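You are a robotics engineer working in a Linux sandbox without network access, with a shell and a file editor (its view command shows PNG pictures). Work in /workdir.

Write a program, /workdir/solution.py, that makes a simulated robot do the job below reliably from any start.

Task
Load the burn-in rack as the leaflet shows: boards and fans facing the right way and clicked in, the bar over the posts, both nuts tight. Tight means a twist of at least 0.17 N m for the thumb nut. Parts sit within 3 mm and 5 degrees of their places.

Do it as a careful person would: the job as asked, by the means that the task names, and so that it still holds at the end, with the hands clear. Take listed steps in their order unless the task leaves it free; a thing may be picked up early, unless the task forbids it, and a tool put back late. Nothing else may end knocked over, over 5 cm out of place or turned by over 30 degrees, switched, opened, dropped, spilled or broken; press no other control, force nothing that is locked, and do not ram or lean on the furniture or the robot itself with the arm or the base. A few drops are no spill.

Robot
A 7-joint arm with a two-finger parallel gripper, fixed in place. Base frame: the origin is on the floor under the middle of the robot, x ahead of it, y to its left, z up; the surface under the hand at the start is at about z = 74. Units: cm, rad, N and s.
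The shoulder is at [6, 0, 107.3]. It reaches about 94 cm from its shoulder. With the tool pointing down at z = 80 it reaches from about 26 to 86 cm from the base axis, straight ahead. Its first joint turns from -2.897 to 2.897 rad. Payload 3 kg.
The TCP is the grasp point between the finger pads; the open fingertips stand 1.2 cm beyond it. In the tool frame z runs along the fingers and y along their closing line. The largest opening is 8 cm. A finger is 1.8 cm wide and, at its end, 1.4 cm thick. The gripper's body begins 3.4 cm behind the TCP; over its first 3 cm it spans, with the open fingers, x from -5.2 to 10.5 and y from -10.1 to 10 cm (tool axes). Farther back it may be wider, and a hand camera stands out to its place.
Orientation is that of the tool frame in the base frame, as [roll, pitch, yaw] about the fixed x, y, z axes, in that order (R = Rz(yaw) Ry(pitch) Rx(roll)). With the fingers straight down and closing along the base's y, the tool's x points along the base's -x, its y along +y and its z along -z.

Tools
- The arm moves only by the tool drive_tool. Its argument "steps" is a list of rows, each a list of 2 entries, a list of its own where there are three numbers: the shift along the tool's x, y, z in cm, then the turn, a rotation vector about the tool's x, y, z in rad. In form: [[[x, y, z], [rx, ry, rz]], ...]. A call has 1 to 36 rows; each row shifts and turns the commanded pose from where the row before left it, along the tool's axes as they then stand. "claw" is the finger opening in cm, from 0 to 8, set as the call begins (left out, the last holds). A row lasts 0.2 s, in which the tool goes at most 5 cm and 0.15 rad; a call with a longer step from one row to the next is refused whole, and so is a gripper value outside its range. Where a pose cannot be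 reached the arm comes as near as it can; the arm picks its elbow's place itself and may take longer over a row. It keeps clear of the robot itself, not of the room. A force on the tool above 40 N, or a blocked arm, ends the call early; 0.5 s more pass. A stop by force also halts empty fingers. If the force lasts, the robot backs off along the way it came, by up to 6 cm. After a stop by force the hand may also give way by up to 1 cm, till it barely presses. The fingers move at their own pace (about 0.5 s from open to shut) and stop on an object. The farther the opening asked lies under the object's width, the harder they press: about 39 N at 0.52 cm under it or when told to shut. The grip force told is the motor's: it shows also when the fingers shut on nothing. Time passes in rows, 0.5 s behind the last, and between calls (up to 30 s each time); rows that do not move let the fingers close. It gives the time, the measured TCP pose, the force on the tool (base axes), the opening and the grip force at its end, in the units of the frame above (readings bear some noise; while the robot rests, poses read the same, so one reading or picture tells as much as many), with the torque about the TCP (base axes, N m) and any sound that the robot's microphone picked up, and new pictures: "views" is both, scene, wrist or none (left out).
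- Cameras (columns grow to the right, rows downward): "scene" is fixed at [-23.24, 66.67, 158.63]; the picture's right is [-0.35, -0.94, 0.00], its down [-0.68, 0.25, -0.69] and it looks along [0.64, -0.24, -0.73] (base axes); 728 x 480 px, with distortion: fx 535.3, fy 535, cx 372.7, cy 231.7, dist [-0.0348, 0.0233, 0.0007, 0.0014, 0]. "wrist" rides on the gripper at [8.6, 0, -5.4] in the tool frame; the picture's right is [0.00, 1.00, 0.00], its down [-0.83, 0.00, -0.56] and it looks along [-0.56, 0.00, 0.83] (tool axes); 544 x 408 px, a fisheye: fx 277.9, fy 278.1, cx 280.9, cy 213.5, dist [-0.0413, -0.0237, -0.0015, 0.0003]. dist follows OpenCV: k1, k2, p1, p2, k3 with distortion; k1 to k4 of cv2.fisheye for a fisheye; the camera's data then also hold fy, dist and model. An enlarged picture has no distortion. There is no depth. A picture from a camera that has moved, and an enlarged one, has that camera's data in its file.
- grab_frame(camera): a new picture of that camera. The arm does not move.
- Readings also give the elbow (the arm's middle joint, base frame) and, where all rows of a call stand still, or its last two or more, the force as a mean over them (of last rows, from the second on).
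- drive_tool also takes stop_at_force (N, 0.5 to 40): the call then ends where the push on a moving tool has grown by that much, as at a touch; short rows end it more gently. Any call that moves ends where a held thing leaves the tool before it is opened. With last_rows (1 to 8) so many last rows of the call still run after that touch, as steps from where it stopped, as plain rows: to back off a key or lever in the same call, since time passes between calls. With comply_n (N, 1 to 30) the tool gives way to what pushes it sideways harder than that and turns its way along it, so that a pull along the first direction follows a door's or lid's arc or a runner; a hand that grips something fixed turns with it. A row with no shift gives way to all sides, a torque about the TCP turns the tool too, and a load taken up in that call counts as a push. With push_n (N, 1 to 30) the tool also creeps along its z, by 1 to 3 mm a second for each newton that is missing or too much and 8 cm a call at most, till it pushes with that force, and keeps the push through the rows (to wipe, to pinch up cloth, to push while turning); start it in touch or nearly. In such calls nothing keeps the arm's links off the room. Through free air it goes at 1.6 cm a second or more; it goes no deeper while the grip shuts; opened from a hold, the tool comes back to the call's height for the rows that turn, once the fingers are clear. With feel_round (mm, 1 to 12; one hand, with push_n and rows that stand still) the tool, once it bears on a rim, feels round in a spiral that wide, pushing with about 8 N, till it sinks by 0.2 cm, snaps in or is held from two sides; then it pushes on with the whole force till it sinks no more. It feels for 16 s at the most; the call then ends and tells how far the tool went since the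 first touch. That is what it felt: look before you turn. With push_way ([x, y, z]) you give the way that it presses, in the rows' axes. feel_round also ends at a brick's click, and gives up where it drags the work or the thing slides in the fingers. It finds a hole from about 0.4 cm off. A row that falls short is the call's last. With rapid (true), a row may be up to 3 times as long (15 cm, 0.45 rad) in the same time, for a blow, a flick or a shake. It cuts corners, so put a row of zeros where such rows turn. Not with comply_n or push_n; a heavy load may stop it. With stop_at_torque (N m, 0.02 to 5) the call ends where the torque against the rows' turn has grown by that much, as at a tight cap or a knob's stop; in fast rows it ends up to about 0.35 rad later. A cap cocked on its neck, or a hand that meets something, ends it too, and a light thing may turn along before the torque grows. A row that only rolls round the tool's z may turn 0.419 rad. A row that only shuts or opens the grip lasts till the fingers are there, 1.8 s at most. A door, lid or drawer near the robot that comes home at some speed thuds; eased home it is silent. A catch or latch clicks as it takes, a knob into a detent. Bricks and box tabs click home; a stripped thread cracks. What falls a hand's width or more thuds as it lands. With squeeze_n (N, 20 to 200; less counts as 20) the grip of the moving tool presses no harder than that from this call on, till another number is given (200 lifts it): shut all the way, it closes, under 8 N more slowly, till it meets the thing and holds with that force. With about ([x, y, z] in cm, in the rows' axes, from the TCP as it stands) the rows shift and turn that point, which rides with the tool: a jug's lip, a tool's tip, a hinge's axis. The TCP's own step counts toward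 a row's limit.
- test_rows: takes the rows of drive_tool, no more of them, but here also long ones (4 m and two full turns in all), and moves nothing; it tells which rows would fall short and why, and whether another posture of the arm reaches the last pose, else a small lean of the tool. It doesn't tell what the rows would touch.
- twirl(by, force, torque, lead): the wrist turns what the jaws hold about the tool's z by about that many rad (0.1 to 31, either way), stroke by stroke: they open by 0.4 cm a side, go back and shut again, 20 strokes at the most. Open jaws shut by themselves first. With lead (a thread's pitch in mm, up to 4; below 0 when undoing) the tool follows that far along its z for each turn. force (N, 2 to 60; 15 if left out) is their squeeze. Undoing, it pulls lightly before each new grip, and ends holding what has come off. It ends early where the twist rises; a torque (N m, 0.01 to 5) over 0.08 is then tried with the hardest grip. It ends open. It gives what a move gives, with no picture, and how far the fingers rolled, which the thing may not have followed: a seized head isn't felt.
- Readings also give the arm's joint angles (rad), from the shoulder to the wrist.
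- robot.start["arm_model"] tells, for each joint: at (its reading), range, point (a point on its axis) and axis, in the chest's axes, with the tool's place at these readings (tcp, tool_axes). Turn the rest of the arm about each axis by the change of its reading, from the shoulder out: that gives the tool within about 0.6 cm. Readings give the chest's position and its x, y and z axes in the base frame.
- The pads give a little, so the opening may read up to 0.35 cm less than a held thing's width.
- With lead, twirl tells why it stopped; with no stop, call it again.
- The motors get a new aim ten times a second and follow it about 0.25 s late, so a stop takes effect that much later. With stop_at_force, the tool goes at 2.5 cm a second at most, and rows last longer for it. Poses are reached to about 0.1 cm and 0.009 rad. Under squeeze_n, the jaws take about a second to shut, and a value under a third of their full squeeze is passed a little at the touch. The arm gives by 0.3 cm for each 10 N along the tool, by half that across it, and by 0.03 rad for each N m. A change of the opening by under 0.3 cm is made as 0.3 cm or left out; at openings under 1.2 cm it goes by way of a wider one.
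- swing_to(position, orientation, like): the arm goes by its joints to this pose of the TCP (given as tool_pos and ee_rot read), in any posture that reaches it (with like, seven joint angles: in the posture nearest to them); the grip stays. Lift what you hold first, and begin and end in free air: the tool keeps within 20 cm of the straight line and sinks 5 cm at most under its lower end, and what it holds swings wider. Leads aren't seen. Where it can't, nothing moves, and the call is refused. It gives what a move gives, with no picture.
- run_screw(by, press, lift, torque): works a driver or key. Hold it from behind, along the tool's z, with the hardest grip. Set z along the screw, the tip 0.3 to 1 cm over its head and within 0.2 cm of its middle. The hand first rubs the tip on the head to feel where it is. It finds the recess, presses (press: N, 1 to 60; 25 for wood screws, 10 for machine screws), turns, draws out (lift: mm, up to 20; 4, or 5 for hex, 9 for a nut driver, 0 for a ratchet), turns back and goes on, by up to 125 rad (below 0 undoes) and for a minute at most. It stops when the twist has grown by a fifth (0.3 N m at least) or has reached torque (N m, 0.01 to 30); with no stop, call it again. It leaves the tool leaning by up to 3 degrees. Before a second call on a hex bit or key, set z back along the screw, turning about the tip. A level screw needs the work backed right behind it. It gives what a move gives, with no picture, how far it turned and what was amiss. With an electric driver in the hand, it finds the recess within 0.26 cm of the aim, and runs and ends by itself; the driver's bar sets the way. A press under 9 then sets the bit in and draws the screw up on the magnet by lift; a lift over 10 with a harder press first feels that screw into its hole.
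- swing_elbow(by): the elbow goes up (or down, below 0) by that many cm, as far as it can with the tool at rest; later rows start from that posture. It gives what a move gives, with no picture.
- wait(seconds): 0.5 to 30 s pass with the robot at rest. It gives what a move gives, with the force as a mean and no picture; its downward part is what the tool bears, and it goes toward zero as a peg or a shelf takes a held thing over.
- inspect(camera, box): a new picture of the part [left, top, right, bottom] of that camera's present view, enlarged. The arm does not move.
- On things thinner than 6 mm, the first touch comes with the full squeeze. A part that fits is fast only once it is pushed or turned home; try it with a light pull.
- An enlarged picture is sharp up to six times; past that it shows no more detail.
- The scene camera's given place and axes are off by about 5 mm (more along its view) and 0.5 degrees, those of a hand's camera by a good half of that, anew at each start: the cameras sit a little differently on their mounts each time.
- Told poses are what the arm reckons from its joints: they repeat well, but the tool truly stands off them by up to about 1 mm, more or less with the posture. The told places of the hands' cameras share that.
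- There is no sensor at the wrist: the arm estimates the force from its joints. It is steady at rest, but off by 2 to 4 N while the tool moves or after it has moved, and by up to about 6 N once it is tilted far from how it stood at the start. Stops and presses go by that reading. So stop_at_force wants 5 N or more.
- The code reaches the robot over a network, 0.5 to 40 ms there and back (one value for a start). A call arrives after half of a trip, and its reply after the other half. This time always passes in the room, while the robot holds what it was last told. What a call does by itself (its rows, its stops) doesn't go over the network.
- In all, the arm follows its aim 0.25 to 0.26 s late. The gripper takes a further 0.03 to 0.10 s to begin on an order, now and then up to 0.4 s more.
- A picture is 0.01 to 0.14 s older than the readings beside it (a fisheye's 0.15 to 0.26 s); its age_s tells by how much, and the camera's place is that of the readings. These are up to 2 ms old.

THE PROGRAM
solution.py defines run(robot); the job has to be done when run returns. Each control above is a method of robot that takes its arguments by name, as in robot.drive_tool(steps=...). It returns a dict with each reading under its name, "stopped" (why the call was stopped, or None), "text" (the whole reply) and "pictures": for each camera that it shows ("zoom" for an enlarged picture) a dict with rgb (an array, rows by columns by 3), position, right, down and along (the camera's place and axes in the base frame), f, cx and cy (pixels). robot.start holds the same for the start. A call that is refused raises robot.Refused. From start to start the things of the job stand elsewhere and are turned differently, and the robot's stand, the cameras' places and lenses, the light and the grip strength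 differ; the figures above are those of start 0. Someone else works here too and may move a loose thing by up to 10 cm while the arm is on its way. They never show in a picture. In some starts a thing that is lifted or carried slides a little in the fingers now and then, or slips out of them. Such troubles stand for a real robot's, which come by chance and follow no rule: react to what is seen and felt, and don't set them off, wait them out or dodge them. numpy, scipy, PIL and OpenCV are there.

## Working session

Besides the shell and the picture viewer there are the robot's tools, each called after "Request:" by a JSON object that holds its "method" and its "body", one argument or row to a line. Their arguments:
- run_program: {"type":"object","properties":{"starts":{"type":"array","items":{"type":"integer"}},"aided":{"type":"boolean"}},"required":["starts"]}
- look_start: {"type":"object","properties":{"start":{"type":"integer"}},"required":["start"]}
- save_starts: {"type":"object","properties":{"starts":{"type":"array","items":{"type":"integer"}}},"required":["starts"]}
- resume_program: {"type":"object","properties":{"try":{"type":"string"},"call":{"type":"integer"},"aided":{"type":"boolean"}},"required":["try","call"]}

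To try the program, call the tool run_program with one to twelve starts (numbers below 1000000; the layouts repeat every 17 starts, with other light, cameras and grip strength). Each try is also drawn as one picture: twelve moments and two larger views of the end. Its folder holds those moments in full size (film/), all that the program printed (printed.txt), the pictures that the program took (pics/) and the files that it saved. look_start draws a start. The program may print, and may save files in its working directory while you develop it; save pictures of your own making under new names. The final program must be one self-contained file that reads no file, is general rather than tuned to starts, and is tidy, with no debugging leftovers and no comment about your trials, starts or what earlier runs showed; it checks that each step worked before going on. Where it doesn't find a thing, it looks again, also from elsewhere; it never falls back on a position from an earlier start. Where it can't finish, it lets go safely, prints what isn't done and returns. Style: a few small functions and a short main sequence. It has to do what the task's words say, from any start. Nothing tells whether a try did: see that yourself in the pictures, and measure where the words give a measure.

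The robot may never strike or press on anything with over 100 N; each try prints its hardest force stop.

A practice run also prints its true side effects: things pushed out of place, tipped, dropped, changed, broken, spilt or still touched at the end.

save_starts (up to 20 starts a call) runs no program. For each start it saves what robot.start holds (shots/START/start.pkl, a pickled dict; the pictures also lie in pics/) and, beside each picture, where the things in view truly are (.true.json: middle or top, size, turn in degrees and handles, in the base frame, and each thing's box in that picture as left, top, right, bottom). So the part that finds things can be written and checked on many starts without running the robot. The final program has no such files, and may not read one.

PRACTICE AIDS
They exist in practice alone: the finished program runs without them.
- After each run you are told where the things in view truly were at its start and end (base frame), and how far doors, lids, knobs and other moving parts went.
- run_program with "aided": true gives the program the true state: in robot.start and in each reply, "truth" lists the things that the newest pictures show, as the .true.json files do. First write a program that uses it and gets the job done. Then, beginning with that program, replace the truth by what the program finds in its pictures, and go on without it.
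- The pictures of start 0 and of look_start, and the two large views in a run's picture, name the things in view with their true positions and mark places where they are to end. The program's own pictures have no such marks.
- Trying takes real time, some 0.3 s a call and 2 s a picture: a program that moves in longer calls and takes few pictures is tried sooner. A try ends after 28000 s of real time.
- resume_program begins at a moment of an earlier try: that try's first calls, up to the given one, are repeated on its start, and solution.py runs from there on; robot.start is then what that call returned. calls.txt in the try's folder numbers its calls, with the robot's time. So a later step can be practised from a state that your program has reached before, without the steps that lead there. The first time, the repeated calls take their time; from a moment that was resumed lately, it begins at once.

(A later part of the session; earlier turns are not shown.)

```bash
cd /workdir && cat src/a_geom.py src/b_shapes.py
```

```text
from collections import Counter, namedtuple
from contextlib import suppress
from functools import cached_property, lru_cache
from itertools import product

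import cv2
import numpy as np
from scipy.optimize import least_squares
from scipy.spatial import ConvexHull
from scipy.spatial.transform import Rotation


# ------------------------------------------------------------------ poses (4 x 4 matrices, cm)

def pose(p=(0, 0, 0), turn=(0, 0, 0)):
    T = np.eye(4)
    T[:3, :3] = Rotation.from_rotvec(turn).as_matrix()
    T[:3, 3] = p
    return T


def shift(x=0.0, y=0.0, z=0.0):
    return pose((x, y, z))


def rot(axis, degrees):
    return pose(turn=np.radians(degrees) * np.eye(3)["xyz".index(axis)])


def inv(T):
    out = np.eye(4)
    out[:3, :3] = T[:3, :3].T
    out[:3, 3] = -T[:3, :3].T @ T[:3, 3]
    return out


def apply(T, points):
    return np.asarray(points, float) @ T[:3, :3].T + T[:3, 3]


def rotvec(T):
    return Rotation.from_matrix(T[:3, :3]).as_rotvec()


def norm(v):
    return np.linalg.norm(v, axis=-1)


def heading(v):
    return np.degrees(np.arctan2(v[1], v[0]))


def tilt(T):
    return np.degrees(np.arccos(np.clip(T[2, 2], -1, 1)))


# ------------------------------------------------------------------ shapes made of convex solids

def prism(outline, z0, z1):
    return np.array([(x, y, z) for z in (z0, z1) for x, y in outline], float)


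def box(x0, x1, y0, y1, z0, z1):
    return prism([(x0, y0), (x1, y0), (x1, y1), (x0, y1)], z0, z1)


def rod(x, y, radius, z0, z1, sides=20):
    a = np.arange(sides) * 2 * np.pi / sides
    return prism(np.c_[x + radius * np.cos(a), y + radius * np.sin(a)], z0, z1)


def bevelled(x, y, z0, z1, bevel):
    return np.vstack([box(-x, x, bevel - y, y - bevel, z0 + bevel, z1 - bevel),
                      box(bevel - x, x - bevel, -y, y, z0 + bevel, z1 - bevel),
                      box(bevel - x, x - bevel, bevel - y, y - bevel, z0, z1)])


class Shape:
    """A union of convex solids, each given as (corner points, material)."""

    def __init__(self, solids, spacing=0.3):
        self.solids = solids
        self.corners = np.vstack([points for points, _ in solids])
        self.low, self.high = self.corners.min(0), self.corners.max(0)
        self.middle = (self.low + self.high) / 2
        self.radius = norm(self.corners - self.middle).max()
        planes, materials, edges, self.first, base = [], [], [], [], 0
        for points, material in solids:
            hull = ConvexHull(points)
            faces = hull.equations[np.unique(hull.equations.round(4) + 0.0, axis=0, return_index=True)[1]]
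            self.first.append(len(planes))
            planes += list(faces)
            materials += [material] * len(faces)
            for i, corners in enumerate(hull.simplices):
                for k, j in enumerate(hull.neighbors[i]):
                    if j > i and hull.equations[i, :3] @ hull.equations[j, :3] < 0.9999:
                        edges.append((*(np.delete(corners, k) + base), *hull.equations[i, :3], *hull.equations[j, :3]))
            base += len(points)
        self.planes, self.materials = np.float32(planes), np.array(materials)
        edges = np.array(edges)
        ends = edges[:, :2].astype(int)
        counts = np.ceil(norm(self.corners[ends[:, 1]] - self.corners[ends[:, 0]]) / spacing).astype(int)
        self.ends = np.repeat(ends, counts, 0)
        self.share = np.concatenate([(np.arange(n) + 0.5) / n for n in counts])[:, None]
        a, b = self.corners[self.ends[:, 0]], self.corners[self.ends[:, 1]]
        self.points, self.tangents = a + self.share * (b - a), (b - a) / norm(b - a)[:, None]
        self.sides = np.repeat(edges[:, 2:], counts, 0).reshape(-1, 2, 3)

    def cast(self, origin, rays):
        """For each ray: how far it runs to the shape (inf if it misses), and the face it meets."""
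        slope = np.float32(rays) @ self.planes[:, :3].T
        with np.errstate(divide="ignore", invalid="ignore"):
            t = np.float32(-(self.planes[:, :3] @ origin + self.planes[:, 3])) / slope
        entering = np.where(slope < 0, t, -np.inf)
        enter = np.maximum.reduceat(entering, self.first, 1)
        leave = np.minimum.reduceat(np.where(slope >= 0, t, np.inf), self.first, 1)
        depth = np.where((enter < leave) & (enter > 0), enter, np.inf).min(1)
        return depth, (entering == depth[:, None]).argmax(1)

    @cached_property
    def skin(self):
        """Points strewn over the surface, with their normals and materials."""
        rng, points, faces = np.random.default_rng(0), [], []
        for eye in self.middle + Rotation.random(100, rng).apply((0, 0, 20 * self.radius)):
            rays = self.middle + self.radius * rng.uniform(-1, 1, (60, 3)) - eye
            depth, face = self.cast(eye, rays)
            hit = np.isfinite(depth)
            points += list(eye + rays[hit] * depth[hit, None])
            faces += list(face[hit])
        some = rng.permutation(len(faces))[:160]
        return np.array(points)[some], self.planes[faces, :3][some], self.materials[faces][some]

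    def distance(self, points):
        """A lower bound of each point's distance to the shape; below 0 inside it."""
        heights = np.float32(points) @ self.planes[:, :3].T + self.planes[:, 3]
        return np.maximum.reduceat(heights, self.first, 1).min(1)


class Thing:
    def __init__(self, kind, shape, T):
        self.kind, self.shape, self.T = kind, shape, T

    @property
    def T(self):
        return self._T

    @T.setter
    def T(self, T):
        self._T, self.middle, self.corners = T, apply(T, self.shape.middle), apply(T, self.shape.corners)
        self.low, self.high = self.corners.min(0), self.corners.max(0)

    def at(self, T):
        return Thing(self.kind, self.shape, T)

    def gap(self, other):
        """About how far two things are apart (at most 2); below 0 where they overlap."""
        least = 2.0
        if np.maximum(self.low - other.high, other.low - self.high).max() < least:
            for a, b in ((self, other), (other, self)):
                points = apply(inv(b.T) @ a.T, a.shape.points)
                points = points[((points > b.shape.low - least) & (points < b.shape.high + least)).all(1)]
                if len(points):
                    least = min(least, b.shape.distance(points).min())
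        return least


# ------------------------------------------------------------------ the parts

BENCH, WHITE, GREY, STEEL, BLACK, SLATE, BLUE, RED, GREEN, LIME, BRASS, YELLOW, BORE = range(13)
COLOURS = np.array([(168, 168, 168), (196, 194, 190), (184, 183, 182), (105, 112, 130), (52, 52, 55), (76, 76, 85),
                    (62, 90, 142), (152, 62, 60), (78, 90, 56), (150, 158, 108), (172, 150, 92), (206, 194, 76),
                    (78, 76, 72)])
GLOSS = np.array([0, 0, 0.1, 0.2, 0.12, 0.05, 0, 0, 0.25, 0, 0.2, 0, 0], np.float32)

PLATE, POST_TOP, SLOT_FLOOR = 1.36, 10.25, 2.2
POSTS = [(-12.5, 2.1), (12.5, 2.1)]
FAN_POCKETS = [(-4.2, 6.8), (4.2, 6.8)]
SLOTS = [3.0 * (i - 2.5) for i in range(6)]


def keyed(a, b, cut):
    return np.array([(-a, -b), (a, -b), (a, b - cut), (a - cut, b), (-a, b)])


def fan_pocket(at, z0, z1, material):
    outer, inner = keyed(2.47, 1.27, 0.66) + at, keyed(2.29, 1.09, 0.54) + at
    return [(prism([outer[i - 1], outer[i], inner[i], inner[i - 1]], z0, z1), material) for i in range(5)]


def holder_solids():
    solids = [(bevelled(10, 6.5, 0, 0.8, 0.2), SLATE)]
    for side in (-1, 1):
        solids += [(rod(7.5 * side, -3.5, 0.27, 0.8, 2.3, 8), STEEL)] + fan_pocket((4.8 * side, 3.8), 0.8, 1.3, SLATE)
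    return solids


def rack_solids():
    """x runs along the rack, y toward the fans; the origin is on the bench, amid the board slots."""
    solids = [(box(-14.8, 14.8, -4.83, 8.55, 0, 1.15), GREY), (box(-14.6, 14.6, -4.6, 8.38, PLATE - 0.02, PLATE), BLUE)]
    for y in (-3.25, 3.25):
        for rim in ((-9.75, 9.75, y - 0.83, y - 0.69), (-9.75, 9.75, y + 0.69, y + 0.83),
                    (-9.75, -9.6, y - 0.83, y + 0.83), (9.6, 9.75, y - 0.83, y + 0.83)):
            solids.append((box(*rim, 2.06, 2.07), WHITE))
    for x, y in POSTS:
        solids += [(rod(x, y, 0.28, PLATE, POST_TOP - 0.12, 16), STEEL),
                   (rod(x, y, 0.2, POST_TOP - 0.01, POST_TOP, 12), WHITE)]
    for at in FAN_POCKETS:
        solids += fan_pocket(at, PLATE, 2.07, WHITE)
    for x in SLOTS:
        jaw = ((0.39, PLATE), (0.39, 2.46), (0.09, SLOT_FLOOR), (0.09, PLATE))
        solids += [(np.array([(x + s * a, y, z) for y in (-2.2, 2.2) for a, z in jaw]), BLACK) for s in (-1, 1)]
        solids.append((box(x - 0.09, x + 0.09, -2, 2, PLATE, SLOT_FLOOR), BRASS))
    return solids


def guide_solids():
    """The grooves face +y."""
    solids = [(box(-9.5, 9.5, -0.59, 0.15, 0, 4.2), RED)]
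    for i in range(7):
        tooth = [(x, y, z) for y in (0.15, 0.59) for z, half in ((0, 0.11), (3.55, 0.11), (4.2, 0.41))
                 for x in (SLOTS[i - 1] + half if i else -9.5, SLOTS[i] - half if i < 6 else 9.5)]
        solids.append((np.array(tooth), RED))
    return solids


def board_solids():
    """The components face +x; the tab with the connector is on the -y side."""
    return [(box(-0.08, 0.08, -2.9, 2.9, 0, 5.99), GREEN), (box(-0.08, 0.08, -2.9, 1, 5.99, 9.19), GREEN),
            (box(-0.08, 0.08, 1, 2.9, 5.99, 6), LIME), (box(-0.08, 0.08, -2.9, 1, 9.19, 9.2), LIME),
            (box(0.08, 1.28, -2.7, 0.8, 7.2, 8.9), BLACK)]


def fan_solids():
    """The arrow points to -y, where the hub's label is."""
    return [(box(-3, 3, -1.24, 1.24, 0.75, 6.72), BLACK), (prism(keyed(2.2, 1, 0.5), 0, 0.75), BLACK),
            (prism([(0, -1), (1.31, 0.81), (-1.31, 0.81)], 6.72, 6.75), YELLOW),
            (rod(0, 3.8, 1, -1.26, -1.24)[:, [0, 2, 1]], GREY)]


def bar_solids():
    solids = [(box(-13.75, 13.75, -0.8, 0.8, 0, 0.8), GREY), (bevelled(4, 0.6, 4, 5.6, 0.3), SLATE)]
    for x, _ in POSTS:
        solids += [(rod(x, 0, 0.38, -0.003, 0.803, 16), BORE), (rod(np.sign(x) * 3, 0, 0.39, 0.8, 4, 16), GREY)]
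    return solids


def leaflet_solids():
    """A leaning sheet with its darkest pictures."""
    lean = shift(y=-9.6, z=0.14) @ rot("x", 63)
    solids = [(box(-21, 21, 0, 29.7, -0.3, 0), WHITE), (box(7.7, 19.9, 1.9, 7.3, 0, 0.01), BLUE),
              (prism([(-18.6, 22.7), (-10.9, 18.9), (-7.9, 21), (-15.5, 24.9)], 0, 0.01), BLUE),
              (prism([(-3, 23), (1, 20.8), (2.3, 22.4), (-1.7, 24.5)], 0, 0.01), RED),
              (prism([(-4.9, 5), (2.7, 1.2), (5.4, 3.3), (3, 6), (-2.7, 8.2)], 0, 0.01), SLATE)]
    return [(apply(lean, points), material) for points, material in solids]


MAGAZINE_SLOTS = [shift(x=7.83 - 3.3 * i, z=0.8) @ rot("y", 4) for i in range(6)]


def magazine_solids(loaded):
    solids = [(bevelled(10.5, 4.5, 0, 0.8, 0.2), SLATE)]
    for slot in MAGAZINE_SLOTS:
        solids.append((box(-0.35, 0.35, -3.2, 3.2, 0.8, 1.4) + (slot[0, 3], 0, 0), BLACK))
        solids += [(apply(slot, points), material) for points, material in board_solids() if loaded]
    return solids


SHAPES = {
    "rack": Shape(rack_solids()),
    "leaflet": Shape(leaflet_solids(), 0.8),
    "holder": Shape(holder_solids()),
    "magazine": Shape(magazine_solids(False)),
    "full magazine": Shape(magazine_solids(True)),
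    "guide": Shape(guide_solids(), 0.2),
    "board": Shape(board_solids(), 0.15),
    "fan": Shape(fan_solids(), 0.15),
    "sleeve": Shape([(rod(0, 0, 0.7, 0, 6.9, 32), WHITE), (rod(0, 0, 0.35, -0.003, 6.903), BORE)], 0.15),
    "bar": Shape(bar_solids(), 0.2),
    "nut": Shape([(rod(0, 0, 1.21, 0.5, 1.5, 32), BRASS), (rod(0, 0, 0.7, 0, 0.5), BRASS),
                  (rod(0, 0, 0.31, -0.003, 1.503), BLACK)], 0.12),
}
WRIST = Shape([(bevelled(7, 7, -7, 7, 3.5), WHITE)], 1)


@lru_cache(None)
def hand_shape(opening):
    """The gripper in the tool frame: fingers, body, camera, the box behind it and the last link."""
    solids = []
    for side in (-1, 1):
        shank = np.vstack([box(-0.95, 0.95, 0.6, 1.6, -0.6, -0.5), box(-1.05, 1.05, 1.3, 2.65, -3.4, -2.2)])
        solids += [((points + (0, opening / 2, 0)) * (1, side, 1), BLACK)
                   for points in (box(-0.9, 0.9, 0, 1.4, -0.75, 1.2), shank)]
    solids += [(np.vstack([box(-2.1, 2.1, -10.1, 10.1, -3.5, -3.4), box(-3.2, 3.2, -10.5, 10.5, -12, -10)]), WHITE),
               (box(7.3, 11.4, -1.4, 1.4, -8.6, -4.4), BLACK), (box(3, 8, -0.7, 0.7, -11, -6.5), BLACK),
               (box(-5.3, -3, -1.6, 1.6, -10.6, -5.2), BLACK), (rod(0, 0, 6, -28, -12, 10), WHITE)]
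    return Shape(solids, 0.5)


@lru_cache(None)
def blind_shape(opening):
    """What the gripper hides from its own camera."""
    return Shape([solid for i, solid in enumerate(hand_shape(opening).solids) if i < 5], 5)
```

```bash
cd /workdir && cat src/c_vision.py src/d_arm.py
```

```text
# ------------------------------------------------------------------ fitting shapes to pictures

def tone(rgb):
    """Colours as two hue ratios and a brightness, so that light and shade count little."""
    r, g, b = np.moveaxis(np.log(np.asarray(rgb, np.float32) + 16), -1, 0)
    return np.stack([1.5 * (r - g), 1.5 * (g - b), (r + g + b) / 3], -1)


TONES = tone(COLOURS)
DISTINCT = ((norm(TONES[:, None] - TONES) / 0.8) ** 2).clip(0.1, 1)


def misfit(rgb):
    """How badly each colour suits each material, whose hue may be paler or stronger than usual."""
    tones = tone(rgb).reshape(-1, 1, 3)
    hue, usual = tones[..., :2], np.float32(TONES[:, :2])
    strength = ((hue * usual).sum(-1) / ((usual ** 2).sum(-1) + 1e-6)).clip(0.45, 1.9)[..., None]
    off_hue = ((hue - strength * usual) ** 2).sum(-1) / (0.1 + 0.08 * norm(usual)) ** 2
    return np.minimum((off_hue + ((tones[..., 2] - TONES[:, 2]) / (0.25 + GLOSS)) ** 2) / 2, 4.0)


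class View:
    """An undistorted picture, the pose of its camera, and the hand as far as it stands in the way."""

    def __init__(self, rgb, f, centre, T, blind=()):
        self.rgb, self.f, self.centre, self.T, self.blind = rgb, f, np.array(centre, float), T, list(blind)
        self.size = np.array(rgb.shape[1::-1])

    @cached_property
    def light(self):
        return cv2.GaussianBlur((np.float32(self.rgb) / 255) ** 2.2, (0, 0), 0.8)

    @cached_property
    def misfit(self):
        return misfit(self.rgb)

    @cached_property
    def small(self):
        return self.scaled(np.zeros(2), 260 / self.size[0], 260 * self.size // self.size[0])

    def scaled(self, corner, k, size):
        soft = cv2.GaussianBlur(self.rgb, (0, 0), max(0.4 / k, 0.3))
        rgb = cv2.warpAffine(soft, np.c_[k * np.eye(2), -k * corner], size)
        return View(rgb, k * self.f, k * (self.centre - corner), self.T, self.blind)

    def crop(self, point, radius, count):
        """A view of count by count pixels of what lies within the radius of the point."""
        half = self.f * radius / max((point - self.T[:3, 3]) @ self.T[:3, 2], radius)
        return self.scaled(self.project(point) - half, count / (2 * half), (count, count))

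    @property
    def grid(self):
        return np.mgrid[:self.size[1], :self.size[0]][::-1].reshape(2, -1).T

    def project(self, points):
        local = apply(inv(self.T), points)
        return self.centre + self.f * local[..., :2] / np.maximum(local[..., 2:], 0.5)

    def rays(self, pixels):
        flat = (np.asarray(pixels, float) - self.centre) / self.f
        rays = np.concatenate([flat, np.ones_like(flat[..., :1])], -1) @ self.T[:3, :3].T
        return rays / norm(rays)[..., None]

    def on_level(self, pixels, z):
        rays = self.rays(pixels)
        return self.T[:3, 3] + rays * ((z - self.T[2, 3]) / np.minimum(rays[..., 2:], -1e-3))

    def shows(self, pixels, margin=3):
        return ((pixels > margin) & (pixels < self.size - 1 - margin)).all(-1)

    def sample(self, pixels):
        pixels = np.float32(pixels)
        return cv2.remap(self.light, pixels[..., 0], pixels[..., 1], cv2.INTER_LINEAR, borderMode=cv2.BORDER_REPLICATE)

    def trace(self, pixels, things):
        """What each pixel would show: the thing's index (-1: none), its depth, face normal and material."""
        rays, eye = self.rays(pixels), self.T[:3, 3]
        index, depth = np.full(len(rays), -1), np.full(len(rays), np.inf)
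        normals, materials = np.zeros((len(rays), 3)), np.full(len(rays), BENCH)
        for i, thing in enumerate(things):
            near = np.flatnonzero(norm(np.cross(rays, thing.middle - eye)) < thing.shape.radius)
            if len(near):
                R = thing.T[:3, :3]
                found, face = thing.shape.cast(apply(inv(thing.T), eye), rays[near] @ R)
                nearer = found < depth[near]
                near, face = near[nearer], face[nearer]
                index[near], depth[near] = i, found[nearer]
                normals[near], materials[near] = thing.shape.planes[face, :3] @ R.T, thing.shape.materials[face]
        return index, depth, normals, materials


class Outline:
    """The edges of a thing that a view should show, and how strongly it shows edges across them."""

    def __init__(self, view, thing, others, reach, most=700):
        shape, eye = thing.shape, view.T[:3, 3]
        facing = np.einsum("nij,nj->ni", shape.sides, apply(inv(thing.T), eye) - shape.points) > 0
        sharp = np.einsum("ni,ni->n", shape.sides[:, 0], shape.sides[:, 1]) < 0.85
        points = apply(thing.T, shape.points)
        pixels = view.project(points)
        along = view.project(points + 0.1 * shape.tangents @ thing.T[:3, :3].T) - pixels
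        distance = norm(points - eye)
        keep = np.where(sharp, facing.any(1), facing[:, 0] != facing[:, 1]) & view.shows(pixels)
        keep = np.flatnonzero(keep & (norm(along) > 0.015 * view.f / distance) & ((points - eye) @ view.T[:3, 2] > 1))
        keep = keep[::len(keep) // (3 * most) + 1]
        along = along[keep] / norm(along[keep])[:, None]
        across, things = along[:, ::-1] * (1, -1), [thing] + list(others) + view.blind
        a, b = (view.trace(pixels[keep] + side * across, things) for side in (-0.8, 0.8))
        contrast, doubt = TONES[b[3]] - TONES[a[3]], 2 * (GLOSS[a[3]] + GLOSS[b[3]])
        contrast[:, 2] -= contrast[:, 2].clip(-doubt, doubt)
        with np.errstate(invalid="ignore"):
            step = ~(abs(a[1] - b[1]) < 0.5)
        visible = (np.minimum(a[1], b[1]) > distance[keep] - np.where(sharp[keep], 0.3, 0.8)) & ((a[0] == 0) | (b[0] == 0))
        visible &= step | (a[3] != b[3]) | (norm(a[2] - b[2]) > 0.55)
        visible &= np.maximum(a[0], b[0]) <= len(others)
        pick = np.flatnonzero(visible)
        pick = pick[np.linspace(0, len(pick) - 1, min(most, len(pick))).astype(int)]
        self.view, self.index = view, keep[pick]
        self.pixels, self.across, contrast = pixels[self.index], across[pick], contrast[pick]
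        self.signed = norm(contrast) > 0.45
        self.weight = np.where(self.signed, 1.0, 0.5)
        self.scale = view.f / norm(thing.middle - eye)
        self.half = int(np.ceil(reach * self.scale)) + 5
        if len(pick):
            offsets = np.arange(-self.half - 1, self.half + 2)[None, :, None]
            line = self.pixels[:, None] + offsets * self.across[:, None]
            light = sum(view.sample(line + k * along[pick, None]) for k in (-2.4, -1.2, 0, 1.2, 2.4)) / 5
            tones = tone(255 * light ** (1 / 2.2))
            self.slope, change = light[:, 2:] - light[:, :-2], tones[:, 2:] - tones[:, :-2]
            expected = np.einsum("nkc,nc->nk", change, contrast / (norm(contrast)[:, None] + 1e-6))
            glare = np.maximum(light[:, 2:], light[:, :-2]).min(2) > 0.62
            self.response = np.where(self.signed[:, None] & ~glare, np.maximum(expected, 0), norm(change))

    def jacobian(self, thing, frame):
        """Pixels across each edge for a unit shift along, or turn about, each axis of the frame."""
        points, axes = apply(thing.T, thing.shape.points[self.index]), frame[:3, :3].T
        moves = [np.broadcast_to(axis, points.shape) for axis in axes]
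        moves += [np.cross(axis, points - frame[:3, 3]) for axis in axes]
        here = self.view.project(points)
        return np.stack([((self.view.project(points + 1e-4 * m) - here) * self.across).sum(1) for m in moves], 1) / 1e-4

    def peaks(self, width):
        """Each edge's offset to the best match near it, in pixels, and how clear that match is (0 to 1)."""
        r, rows = self.response[:, 3:-3], np.arange(len(self.response))
        top = (r >= self.response[:, 2:-4]) & (r > self.response[:, 4:-2]) & (r > 0.025)
        clear = top * r / (r + 0.08)
        k = (clear * np.exp(-0.5 * (np.arange(3 - self.half, self.half - 2) / width) ** 2)).argmax(1)
        near = np.einsum("nkc,nc->nk", self.slope[rows[:, None], k[:, None] + np.arange(7)], self.slope[rows, k + 3])
        j = near[:, 1:6].argmax(1)
        before, at, after = near[rows, j], near[rows, j + 1], near[rows, j + 2]
        fine = 0.5 * (before - after) / np.minimum(before - 2 * at + after, -1e-12)
        return k + j + 1 - self.half + fine.clip(-0.5, 0.5), clear[rows, k]


def moved(T, frame, step):
    return frame @ pose(step[:3], step[3:]) @ inv(frame) @ T


def search_step(outlines, jacobians, spread, rng):
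    """The move within about two spreads that lays most edges on edges of the pictures."""
    J, weight = np.vstack(jacobians), np.concatenate([o.weight for o in outlines])
    half = max(o.half for o in outlines)
    clear = np.vstack([np.pad(o.response / (o.response + 0.12), ((0, 0), (half - o.half + 1,) * 2)) for o in outlines])
    rows = np.unique(np.linspace(0, len(J) - 1, 260).astype(int))
    J, weight, clear = np.float32(J[rows]), weight[rows], np.float32(clear[rows])
    best = np.zeros((1, 6))
    for width in (1, 0.4, 0.16, 0.06):
        blur = max(0.7, 0.25 * width * np.median(norm(J * spread)))
        soft = cv2.GaussianBlur(cv2.dilate(clear, np.ones((1, int(blur) * 2 + 1))), (0, 1), blur)
        steps = np.vstack([best, best[rng.integers(len(best), size=1200)] + rng.normal(size=(1200, 6)) * spread * width])
        columns = np.rint(np.float32(steps) @ J.T + half + 1).astype(int).clip(0, 2 * half + 2)
        merit = soft[np.arange(len(J)), columns] @ weight / weight.sum() - 0.002 * ((steps / spread) ** 2).sum(1)
        best = steps[np.argsort(-merit)[:12]]
    return best[0]


def fit(thing, views, others, spread, axes=None, pivot=None, search=True):
    """Move the thing onto its edges in the views; returns the share of its edges that then match.

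    spread: how far it may be off along (cm) and about (degrees) the axes, which pass through the pivot.
    """
    spread = np.r_[spread[:3], np.radians(spread[3:])]
    frame = np.eye(4) if axes is None else axes.copy()
    frame[:3, 3] = thing.middle if pivot is None else pivot
    reach = 2 * (spread[:3].max() + 0.7 * thing.shape.radius * spread[3:].max())
    rng, total, share = np.random.default_rng(0), np.zeros(6), 0.0
    for stage in ([1.0, 0.3] if search else []) + [-3.0, -2.0, -1.5]:
        outlines = [Outline(v, thing, others, reach * stage if stage > 0 else 0.2) for v in views]
        outlines = [o for o in outlines if len(o.index) > 3]
        if sum(len(o.index) for o in outlines) < 15:
            return 0.0
        jacobians = [o.jacobian(thing, frame) for o in outlines]
        if stage > 0:
            step = search_step(outlines, jacobians, spread * stage, rng)
        else:
            offset, clear = np.hstack([o.peaks(-stage) for o in outlines])
            J, weight = np.vstack(jacobians), np.concatenate([o.weight for o in outlines])
            step = np.zeros(6)
            for _ in range(5):
                w = 0.5 * weight * clear / (1 + ((offset - J @ step) / (-0.4 * stage)) ** 2) ** 2
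                step = np.linalg.solve(J.T @ (w[:, None] * J) + np.diag(spread ** -2.0),
                                       J.T @ (w * offset) - total / spread ** 2)
            share = weight @ ((abs(offset - J @ step) < 1.3) & (clear > 0.3)) / weight.sum()
        thing.T, total = moved(thing.T, frame, step), total + step
    return share


# ------------------------------------------------------------------ finding things by their colours

class Evidence:
    """How much better each material explains each pixel of a view than what is known to be there."""

    def __init__(self, view, known):
        self.view, costs = view, view.misfit
        index, self.depth, _, self.material = view.trace(view.grid, list(known) + view.blind)
        self.seen = (index < len(known)) & view.rgb.reshape(-1, 3).any(1)
        expected = np.minimum(costs[np.arange(len(costs)), self.material], 3.0)
        self.gain = np.float32(((expected[:, None] - costs) / 2).clip(-1, 1) - 0.05) * self.seen[:, None]

    def at(self, points, material):
        """For a grid of points: the material's gain there, and whether the view shows them."""
        pixels = np.float32(self.view.project(points))
        layers = np.float32(np.c_[self.gain[:, material].clip(0), self.seen, self.depth.clip(0, 999)])
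        found = cv2.remap(layers.reshape(*self.view.size[::-1], 3), pixels[..., 0], pixels[..., 1], cv2.INTER_NEAREST)
        return found[..., :2] * (found[..., 2:] > norm(points - self.view.T[:3, 3])[..., None] - 1.5)

    def of(self, thing):
        """The gain of the pixels that the thing would cover, less that of a margin round it, and their number."""
        index, depth, _, material = self.view.trace(self.view.grid, [thing])
        covered = (index == 0) & self.seen & (depth < self.depth + 0.3)
        outline = np.uint8(index == 0).reshape(self.view.size[::-1])
        margin = (cv2.dilate(outline, np.ones((9, 9))) > cv2.dilate(outline, np.ones((3, 3)))).ravel() & self.seen
        mine = material[covered]
        spill = self.gain[margin].clip(0).sum(0) / (margin.sum() + 1)
        weight = DISTINCT[mine, self.material[covered]]
        return weight @ (self.gain[covered, mine] - spill[mine]), weight.sum()

    def support(self, points, normals, materials):
        """The mean gain of each row of surface points, as far as they face the camera and are not hidden."""
        view, rays = self.view, points - self.view.T[:3, 3]
        pixels, distance = np.rint(view.project(points)).astype(int), norm(rays)
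        index = view.shows(pixels, 0) * (pixels @ (1, view.size[0]))
        facing = (-(rays * normals).sum(-1) / distance).clip(0)
        return (facing * (index > 0) * (distance < self.depth[index] + 0.3) * self.gain[index, materials]).mean(-1)

    def best_place(self, thing):
        """The short level shift of the thing that gains most, as (gain in square cm, shifted thing)."""
        view, middle = self.view, thing.middle
        pixels = view.project(thing.corners)
        low, high = np.floor(pixels.min(0)).astype(int) - 3, np.ceil(pixels.max(0)).astype(int) + 3
        patch = np.mgrid[low[1]:high[1] + 1, low[0]:high[0] + 1][::-1]
        index, _, _, material = view.trace(patch.reshape(2, -1).T, [thing])
        material = np.where(index == 0, material, -1).reshape(patch.shape[1:])
        anchor, total = (low + high) // 2, np.zeros(view.size[::-1], np.float32)
        for m in np.unique(material)[1:]:
            gain, mask = self.gain[:, m].reshape(total.shape), np.float32(material == m)
            margin = cv2.dilate(mask, np.ones((7, 7))) * (material < 0)
            for layer, weights in ((gain, mask), (gain.clip(0), -margin * mask.sum() / (margin.sum() + 1))):
                total += cv2.filter2D(layer, -1, weights, anchor=(anchor - low).tolist(), borderType=cv2.BORDER_CONSTANT)
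        pixel = norm(middle - view.T[:3, 3]) / view.f
        near = norm(view.grid - anchor) * pixel < 2 + 0.35 * thing.shape.radius
        _, gain, _, best = cv2.minMaxLoc(total, np.uint8(near).reshape(total.shape))
        step = view.on_level(view.project(middle) + best - anchor, middle[2]) - middle
        return gain * pixel ** 2, thing.at(pose(step) @ thing.T)


def likeness(thing, views, known):
    """How well the thing's colours show where it should stand: 1 at best, below 0 if it isn't there."""
    sums = [Evidence(view.crop(thing.middle, 1.2 * thing.shape.radius, 56), known).of(thing) for view in views
            if view.shows(view.project(thing.middle))]
    gain, count = np.sum(sums + [(0, 5)], 0)
    return gain / count


# ------------------------------------------------------------------ the arm and its cameras

BENCH_Z = 74.0
DOWN = rot("y", 180)
STILL = [[[0, 0, 0], [0, 0, 0]]]
SHARPEST = 40  # Pixels to the cm, beyond which the shapes are not exact enough.


class Trouble(Exception):
    """A step did not work."""


def line(A, B, stride):
    """Poses from A straight to B, at most a stride apart."""
    step = inv(A) @ B
    count = int(max(norm(step[:3, 3]) / stride, norm(rotvec(step)) / min(0.1, 0.1 * stride))) + 1
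    return [A @ pose(step[:3, 3] * k, rotvec(step) * k) for k in np.arange(1, count + 1) / count]


def camera_pose(picture):
    T = pose(picture["position"])
    T[:3, :3] = Rotation.from_matrix(np.c_[picture["right"], picture["down"], picture["along"]]).as_matrix()
    return T


def balanced(rgb, gain):
    return np.uint8((rgb * gain).clip(1, 255))


def white_balance(rgb):
    """The gain that gives the bench, the commonest light grey in a picture, its usual colour."""
    colours = rgb.reshape(-1, 3)[::7]
    tones = tone(colours)
    grey = (abs(tones[:, :2]) < 0.25).all(1) & (tones[:, 2] > np.percentile(tones[:, 2], 90) - 0.6)
    return COLOURS[BENCH] / np.median(colours[grey], 0)


class Arm:
    def __init__(self, robot):
        self.robot, self.model = robot, {key: np.array(value) for key, value in robot.start["arm_model"].items()}
        self.chest = np.array(robot.start["chest position"])
        self.shoulder = self.chest + self.model["point"][0]
        self.clicks = 0
        self.note(robot.start)
        self.lens = robot.start["pictures"]["wrist"]
        self.mount, self.mount_error, self.gain = inv(self.T) @ camera_pose(self.lens), np.eye(4), None

    def note(self, reply):
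        self.T = pose(reply["tool_pos"], Rotation.from_euler("xyz", reply["ee_rot"]).as_rotvec())
        self.opening, self.force, self.twist = reply["opening"], np.array(reply["force"]), reply["moment"][2]
        self.stopped, self.joints = reply["stopped"], reply["joint angles"]
        self.clicks += "snap" in str(reply.get("heard"))
        if abs(self.joints[2]) > 0.7: trace("joints", self.joints, self.T[:3, 3])  #D
        return reply

    def polar(self, T):
        """A pose as bearing, radius and height about the shoulder, the tool's lean (two numbers) and its spin."""
        offset = T[:3, 3] - self.shoulder
        local = rot("z", -heading(offset)) @ T @ DOWN
        axis = np.cross((0, 0, 1), local[:3, 2])
        lean = axis / max(norm(axis), 1e-9) * np.radians(tilt(local))
        spin = (heading((pose(turn=-lean) @ local)[:3, 0]) + 135) % 360 - 135
        return np.array([heading(offset), norm(offset[:2]), offset[2], *lean[:2], spin])

    def from_polar(self, values):
        bearing, radius, height, lean_x, lean_y, spin = values
        return (pose(self.shoulder) @ rot("z", bearing) @ pose((radius, 0, height), (lean_x, lean_y, 0))
                @ rot("z", spin) @ DOWN)

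    def arc(self, A, B, stride):
        """Poses from A round the robot to B, the way that the last joint can go."""
        a, b = self.polar(A), self.polar(B)
        travel = norm(np.r_[np.radians(b[0] - a[0]) * max(a[1], b[1]), (b - a)[1:3]])
        turn = np.radians(abs(b[0] - a[0] + b[5] - a[5])) + norm((b - a)[3:5])
        count = int(1.5 * max(travel / stride, turn / 0.13)) + 1
        return [self.from_polar(a + (b - a) * k * k * (3 - 2 * k)) for k in np.arange(1, count + 1) / count]

    def kinematics(self, joints):
        """For rows of joint angles: the tool's axes and place, and each joint's axis and place."""
        model, R, p = self.model, np.eye(3), np.zeros((len(joints), 3))
        axes, points = np.zeros((2, len(joints), 7, 3))
        for i in range(7):
            axes[:, i], points[:, i] = R @ model["axis"][i], R @ model["point"][i] + p
            turn = Rotation.from_rotvec(axes[:, i] * (joints[:, i, None] - model["at"][i])).as_matrix()
            R, p = turn @ R, np.einsum("nij,nj->ni", turn, p - points[:, i]) + points[:, i]
        return R @ model["tool_axes"].T, R @ model["tcp"] + p + self.chest, axes, points + self.chest

    def reaches(self, poses, reserve=0.15):
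        """Which poses the arm reaches, elbow up and this far off its limits, and where its wrist then is."""
        poses, low, high = np.array(poses), *(self.model["range"].T + [[0.03], [-0.03]])
        low[[2, 3, 4, 5]], high[[2, 4]] = (-0.65, 0.57, -1.75, -0.5), (0.65, 1.75)
        low, high = low + reserve, high - reserve
        joints = np.array([(np.radians(v[0]), 0.3, 0, 1.7, 0, 1.1, -np.radians(v[5])) for v in map(self.polar, poses)])
        for _ in range(25):
            R, p, axes, points = self.kinematics(joints)
            error = np.c_[(poses[:, :3, 3] - p) / 30, Rotation.from_matrix(poses[:, :3, :3] @ R.swapaxes(1, 2)).as_rotvec()]
            J = np.concatenate([np.cross(axes, p[:, None] - points) / 30, axes], 2) * np.array([1, 1, 0.3, 1, 1, 1, 1])[:, None]
            step = (J @ np.linalg.solve(J.swapaxes(1, 2) @ J + 0.002 * np.eye(6), error[..., None]))[..., 0]
            joints = (joints + step.clip(-0.4, 0.4) * (1, 1, 0.3, 1, 1, 1, 1)).clip(low, high)
        return norm(error) < 0.004, points[:, 5]

    def follow(self, poses, rest=2, **options):
        """Drives through the poses, one a row; says whether it went all the way."""
        steps = [inv(A) @ B for A, B in zip([self.T] + poses, poses)]
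        rows = [[step[:3, 3].tolist(), rotvec(step).tolist()] for step in steps] + STILL * rest
        for i in range(0, len(rows), 36):
            self.note(self.robot.drive_tool(steps=rows[i:i + 36], **options))
            if "left the tool" in str(self.stopped):
                raise Trouble("a part has slipped out of the fingers")
            if self.stopped:
                return False
        return True

    def go(self, poses):
        """Drives through the poses in free air, then brings the elbow back to the top."""
        if not self.follow(poses, 3):
            raise Trouble(self.stopped)
        if 0.3 < abs(self.joints[2]) < 1.5:
            self.note(self.robot.swing_elbow(by=20))

    def unwind(self):
        """Swings into the usual posture at the present pose."""
        bearing, *_, spin = np.radians(self.polar(self.T))
        self.note(self.robot.swing_to(position=self.T[:3, 3].tolist(), like=[bearing, -0.2, 0, 2.2, 0, 1, -spin],
                                      orientation=Rotation.from_matrix(self.T[:3, :3]).as_euler("xyz").tolist()))

    def come_to_rest(self):
        for _ in range(8):
            before = self.T
            self.follow([], 1)
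            if norm((self.T - before)[:3, 3]) < 0.025:
                break

    def settle(self, T, within=0.025):
        for _ in range(5):
            error = inv(self.T) @ T
            if norm(error[:3, 3]) + 8 * norm(rotvec(error)) < 2 * within:
                break
            self.follow(line(self.T, T, 0.5))

    def grip(self, opening, **options):
        self.follow([], 4, claw=float(opening), **options)

    def push(self, force, **options):
        """Presses straight down with this force."""
        self.follow([], 8, push_n=force, push_way=(-self.T[2, :3]).tolist(), **options)

    def look(self, point, radius):
        """An enlarged picture, by the hand's camera, of what lies within the radius of the point."""
        self.come_to_rest()
        local = apply(inv(self.T @ self.mount), point)
        off_axis = np.arctan2(norm(local[:2]), local[2])
        middle = (self.lens["cx"], self.lens["cy"]) + self.lens["f"] * off_axis * local[:2] / (norm(local[:2]) + 1e-9)
        size = np.array(self.lens["rgb"].shape[1::-1]) - 1
        half = np.clip(self.lens["f"] * np.arctan(1.41 * radius / norm(local)) / 1.43, 35, 200)
        middle = middle.clip(half, size - half)
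        picture = self.robot.inspect(camera="wrist", box=[*(middle - half), *(middle + half)])["pictures"]["zoom"]
        if self.gain is None:
            self.gain = white_balance(picture["rgb"])
        hand = Thing("hand", blind_shape(round(self.opening, 1)), self.T)
        view = View(balanced(picture["rgb"], self.gain), picture["f"], (picture["cx"], picture["cy"]),
                    camera_pose(picture) @ self.mount_error, [hand])
        scale = min(1.0, SHARPEST * norm(local) / view.f)
        view = view.scaled(np.zeros(2), scale, np.int32(scale * view.size)) if scale < 0.9 else view
        keep_view(view, self)  #D
        return view

    def look_from_outside(self):
        picture = self.robot.grab_frame(camera="scene")["pictures"]["scene"]
        f, centre = picture["f"], (picture["cx"], picture["cy"])
        lens = np.array([[f, 0, centre[0]], [0, picture.get("fy", f), centre[1]], [0, 0, 1]])
        plain = np.array([[f, 0, centre[0]], [0, f, centre[1]], [0, 0, 1]])
        rgb = cv2.undistort(picture["rgb"], lens, np.array(picture.get("dist", np.zeros(5))), None, plain)
        return View(balanced(rgb, white_balance(rgb)), f, centre, camera_pose(picture))
```

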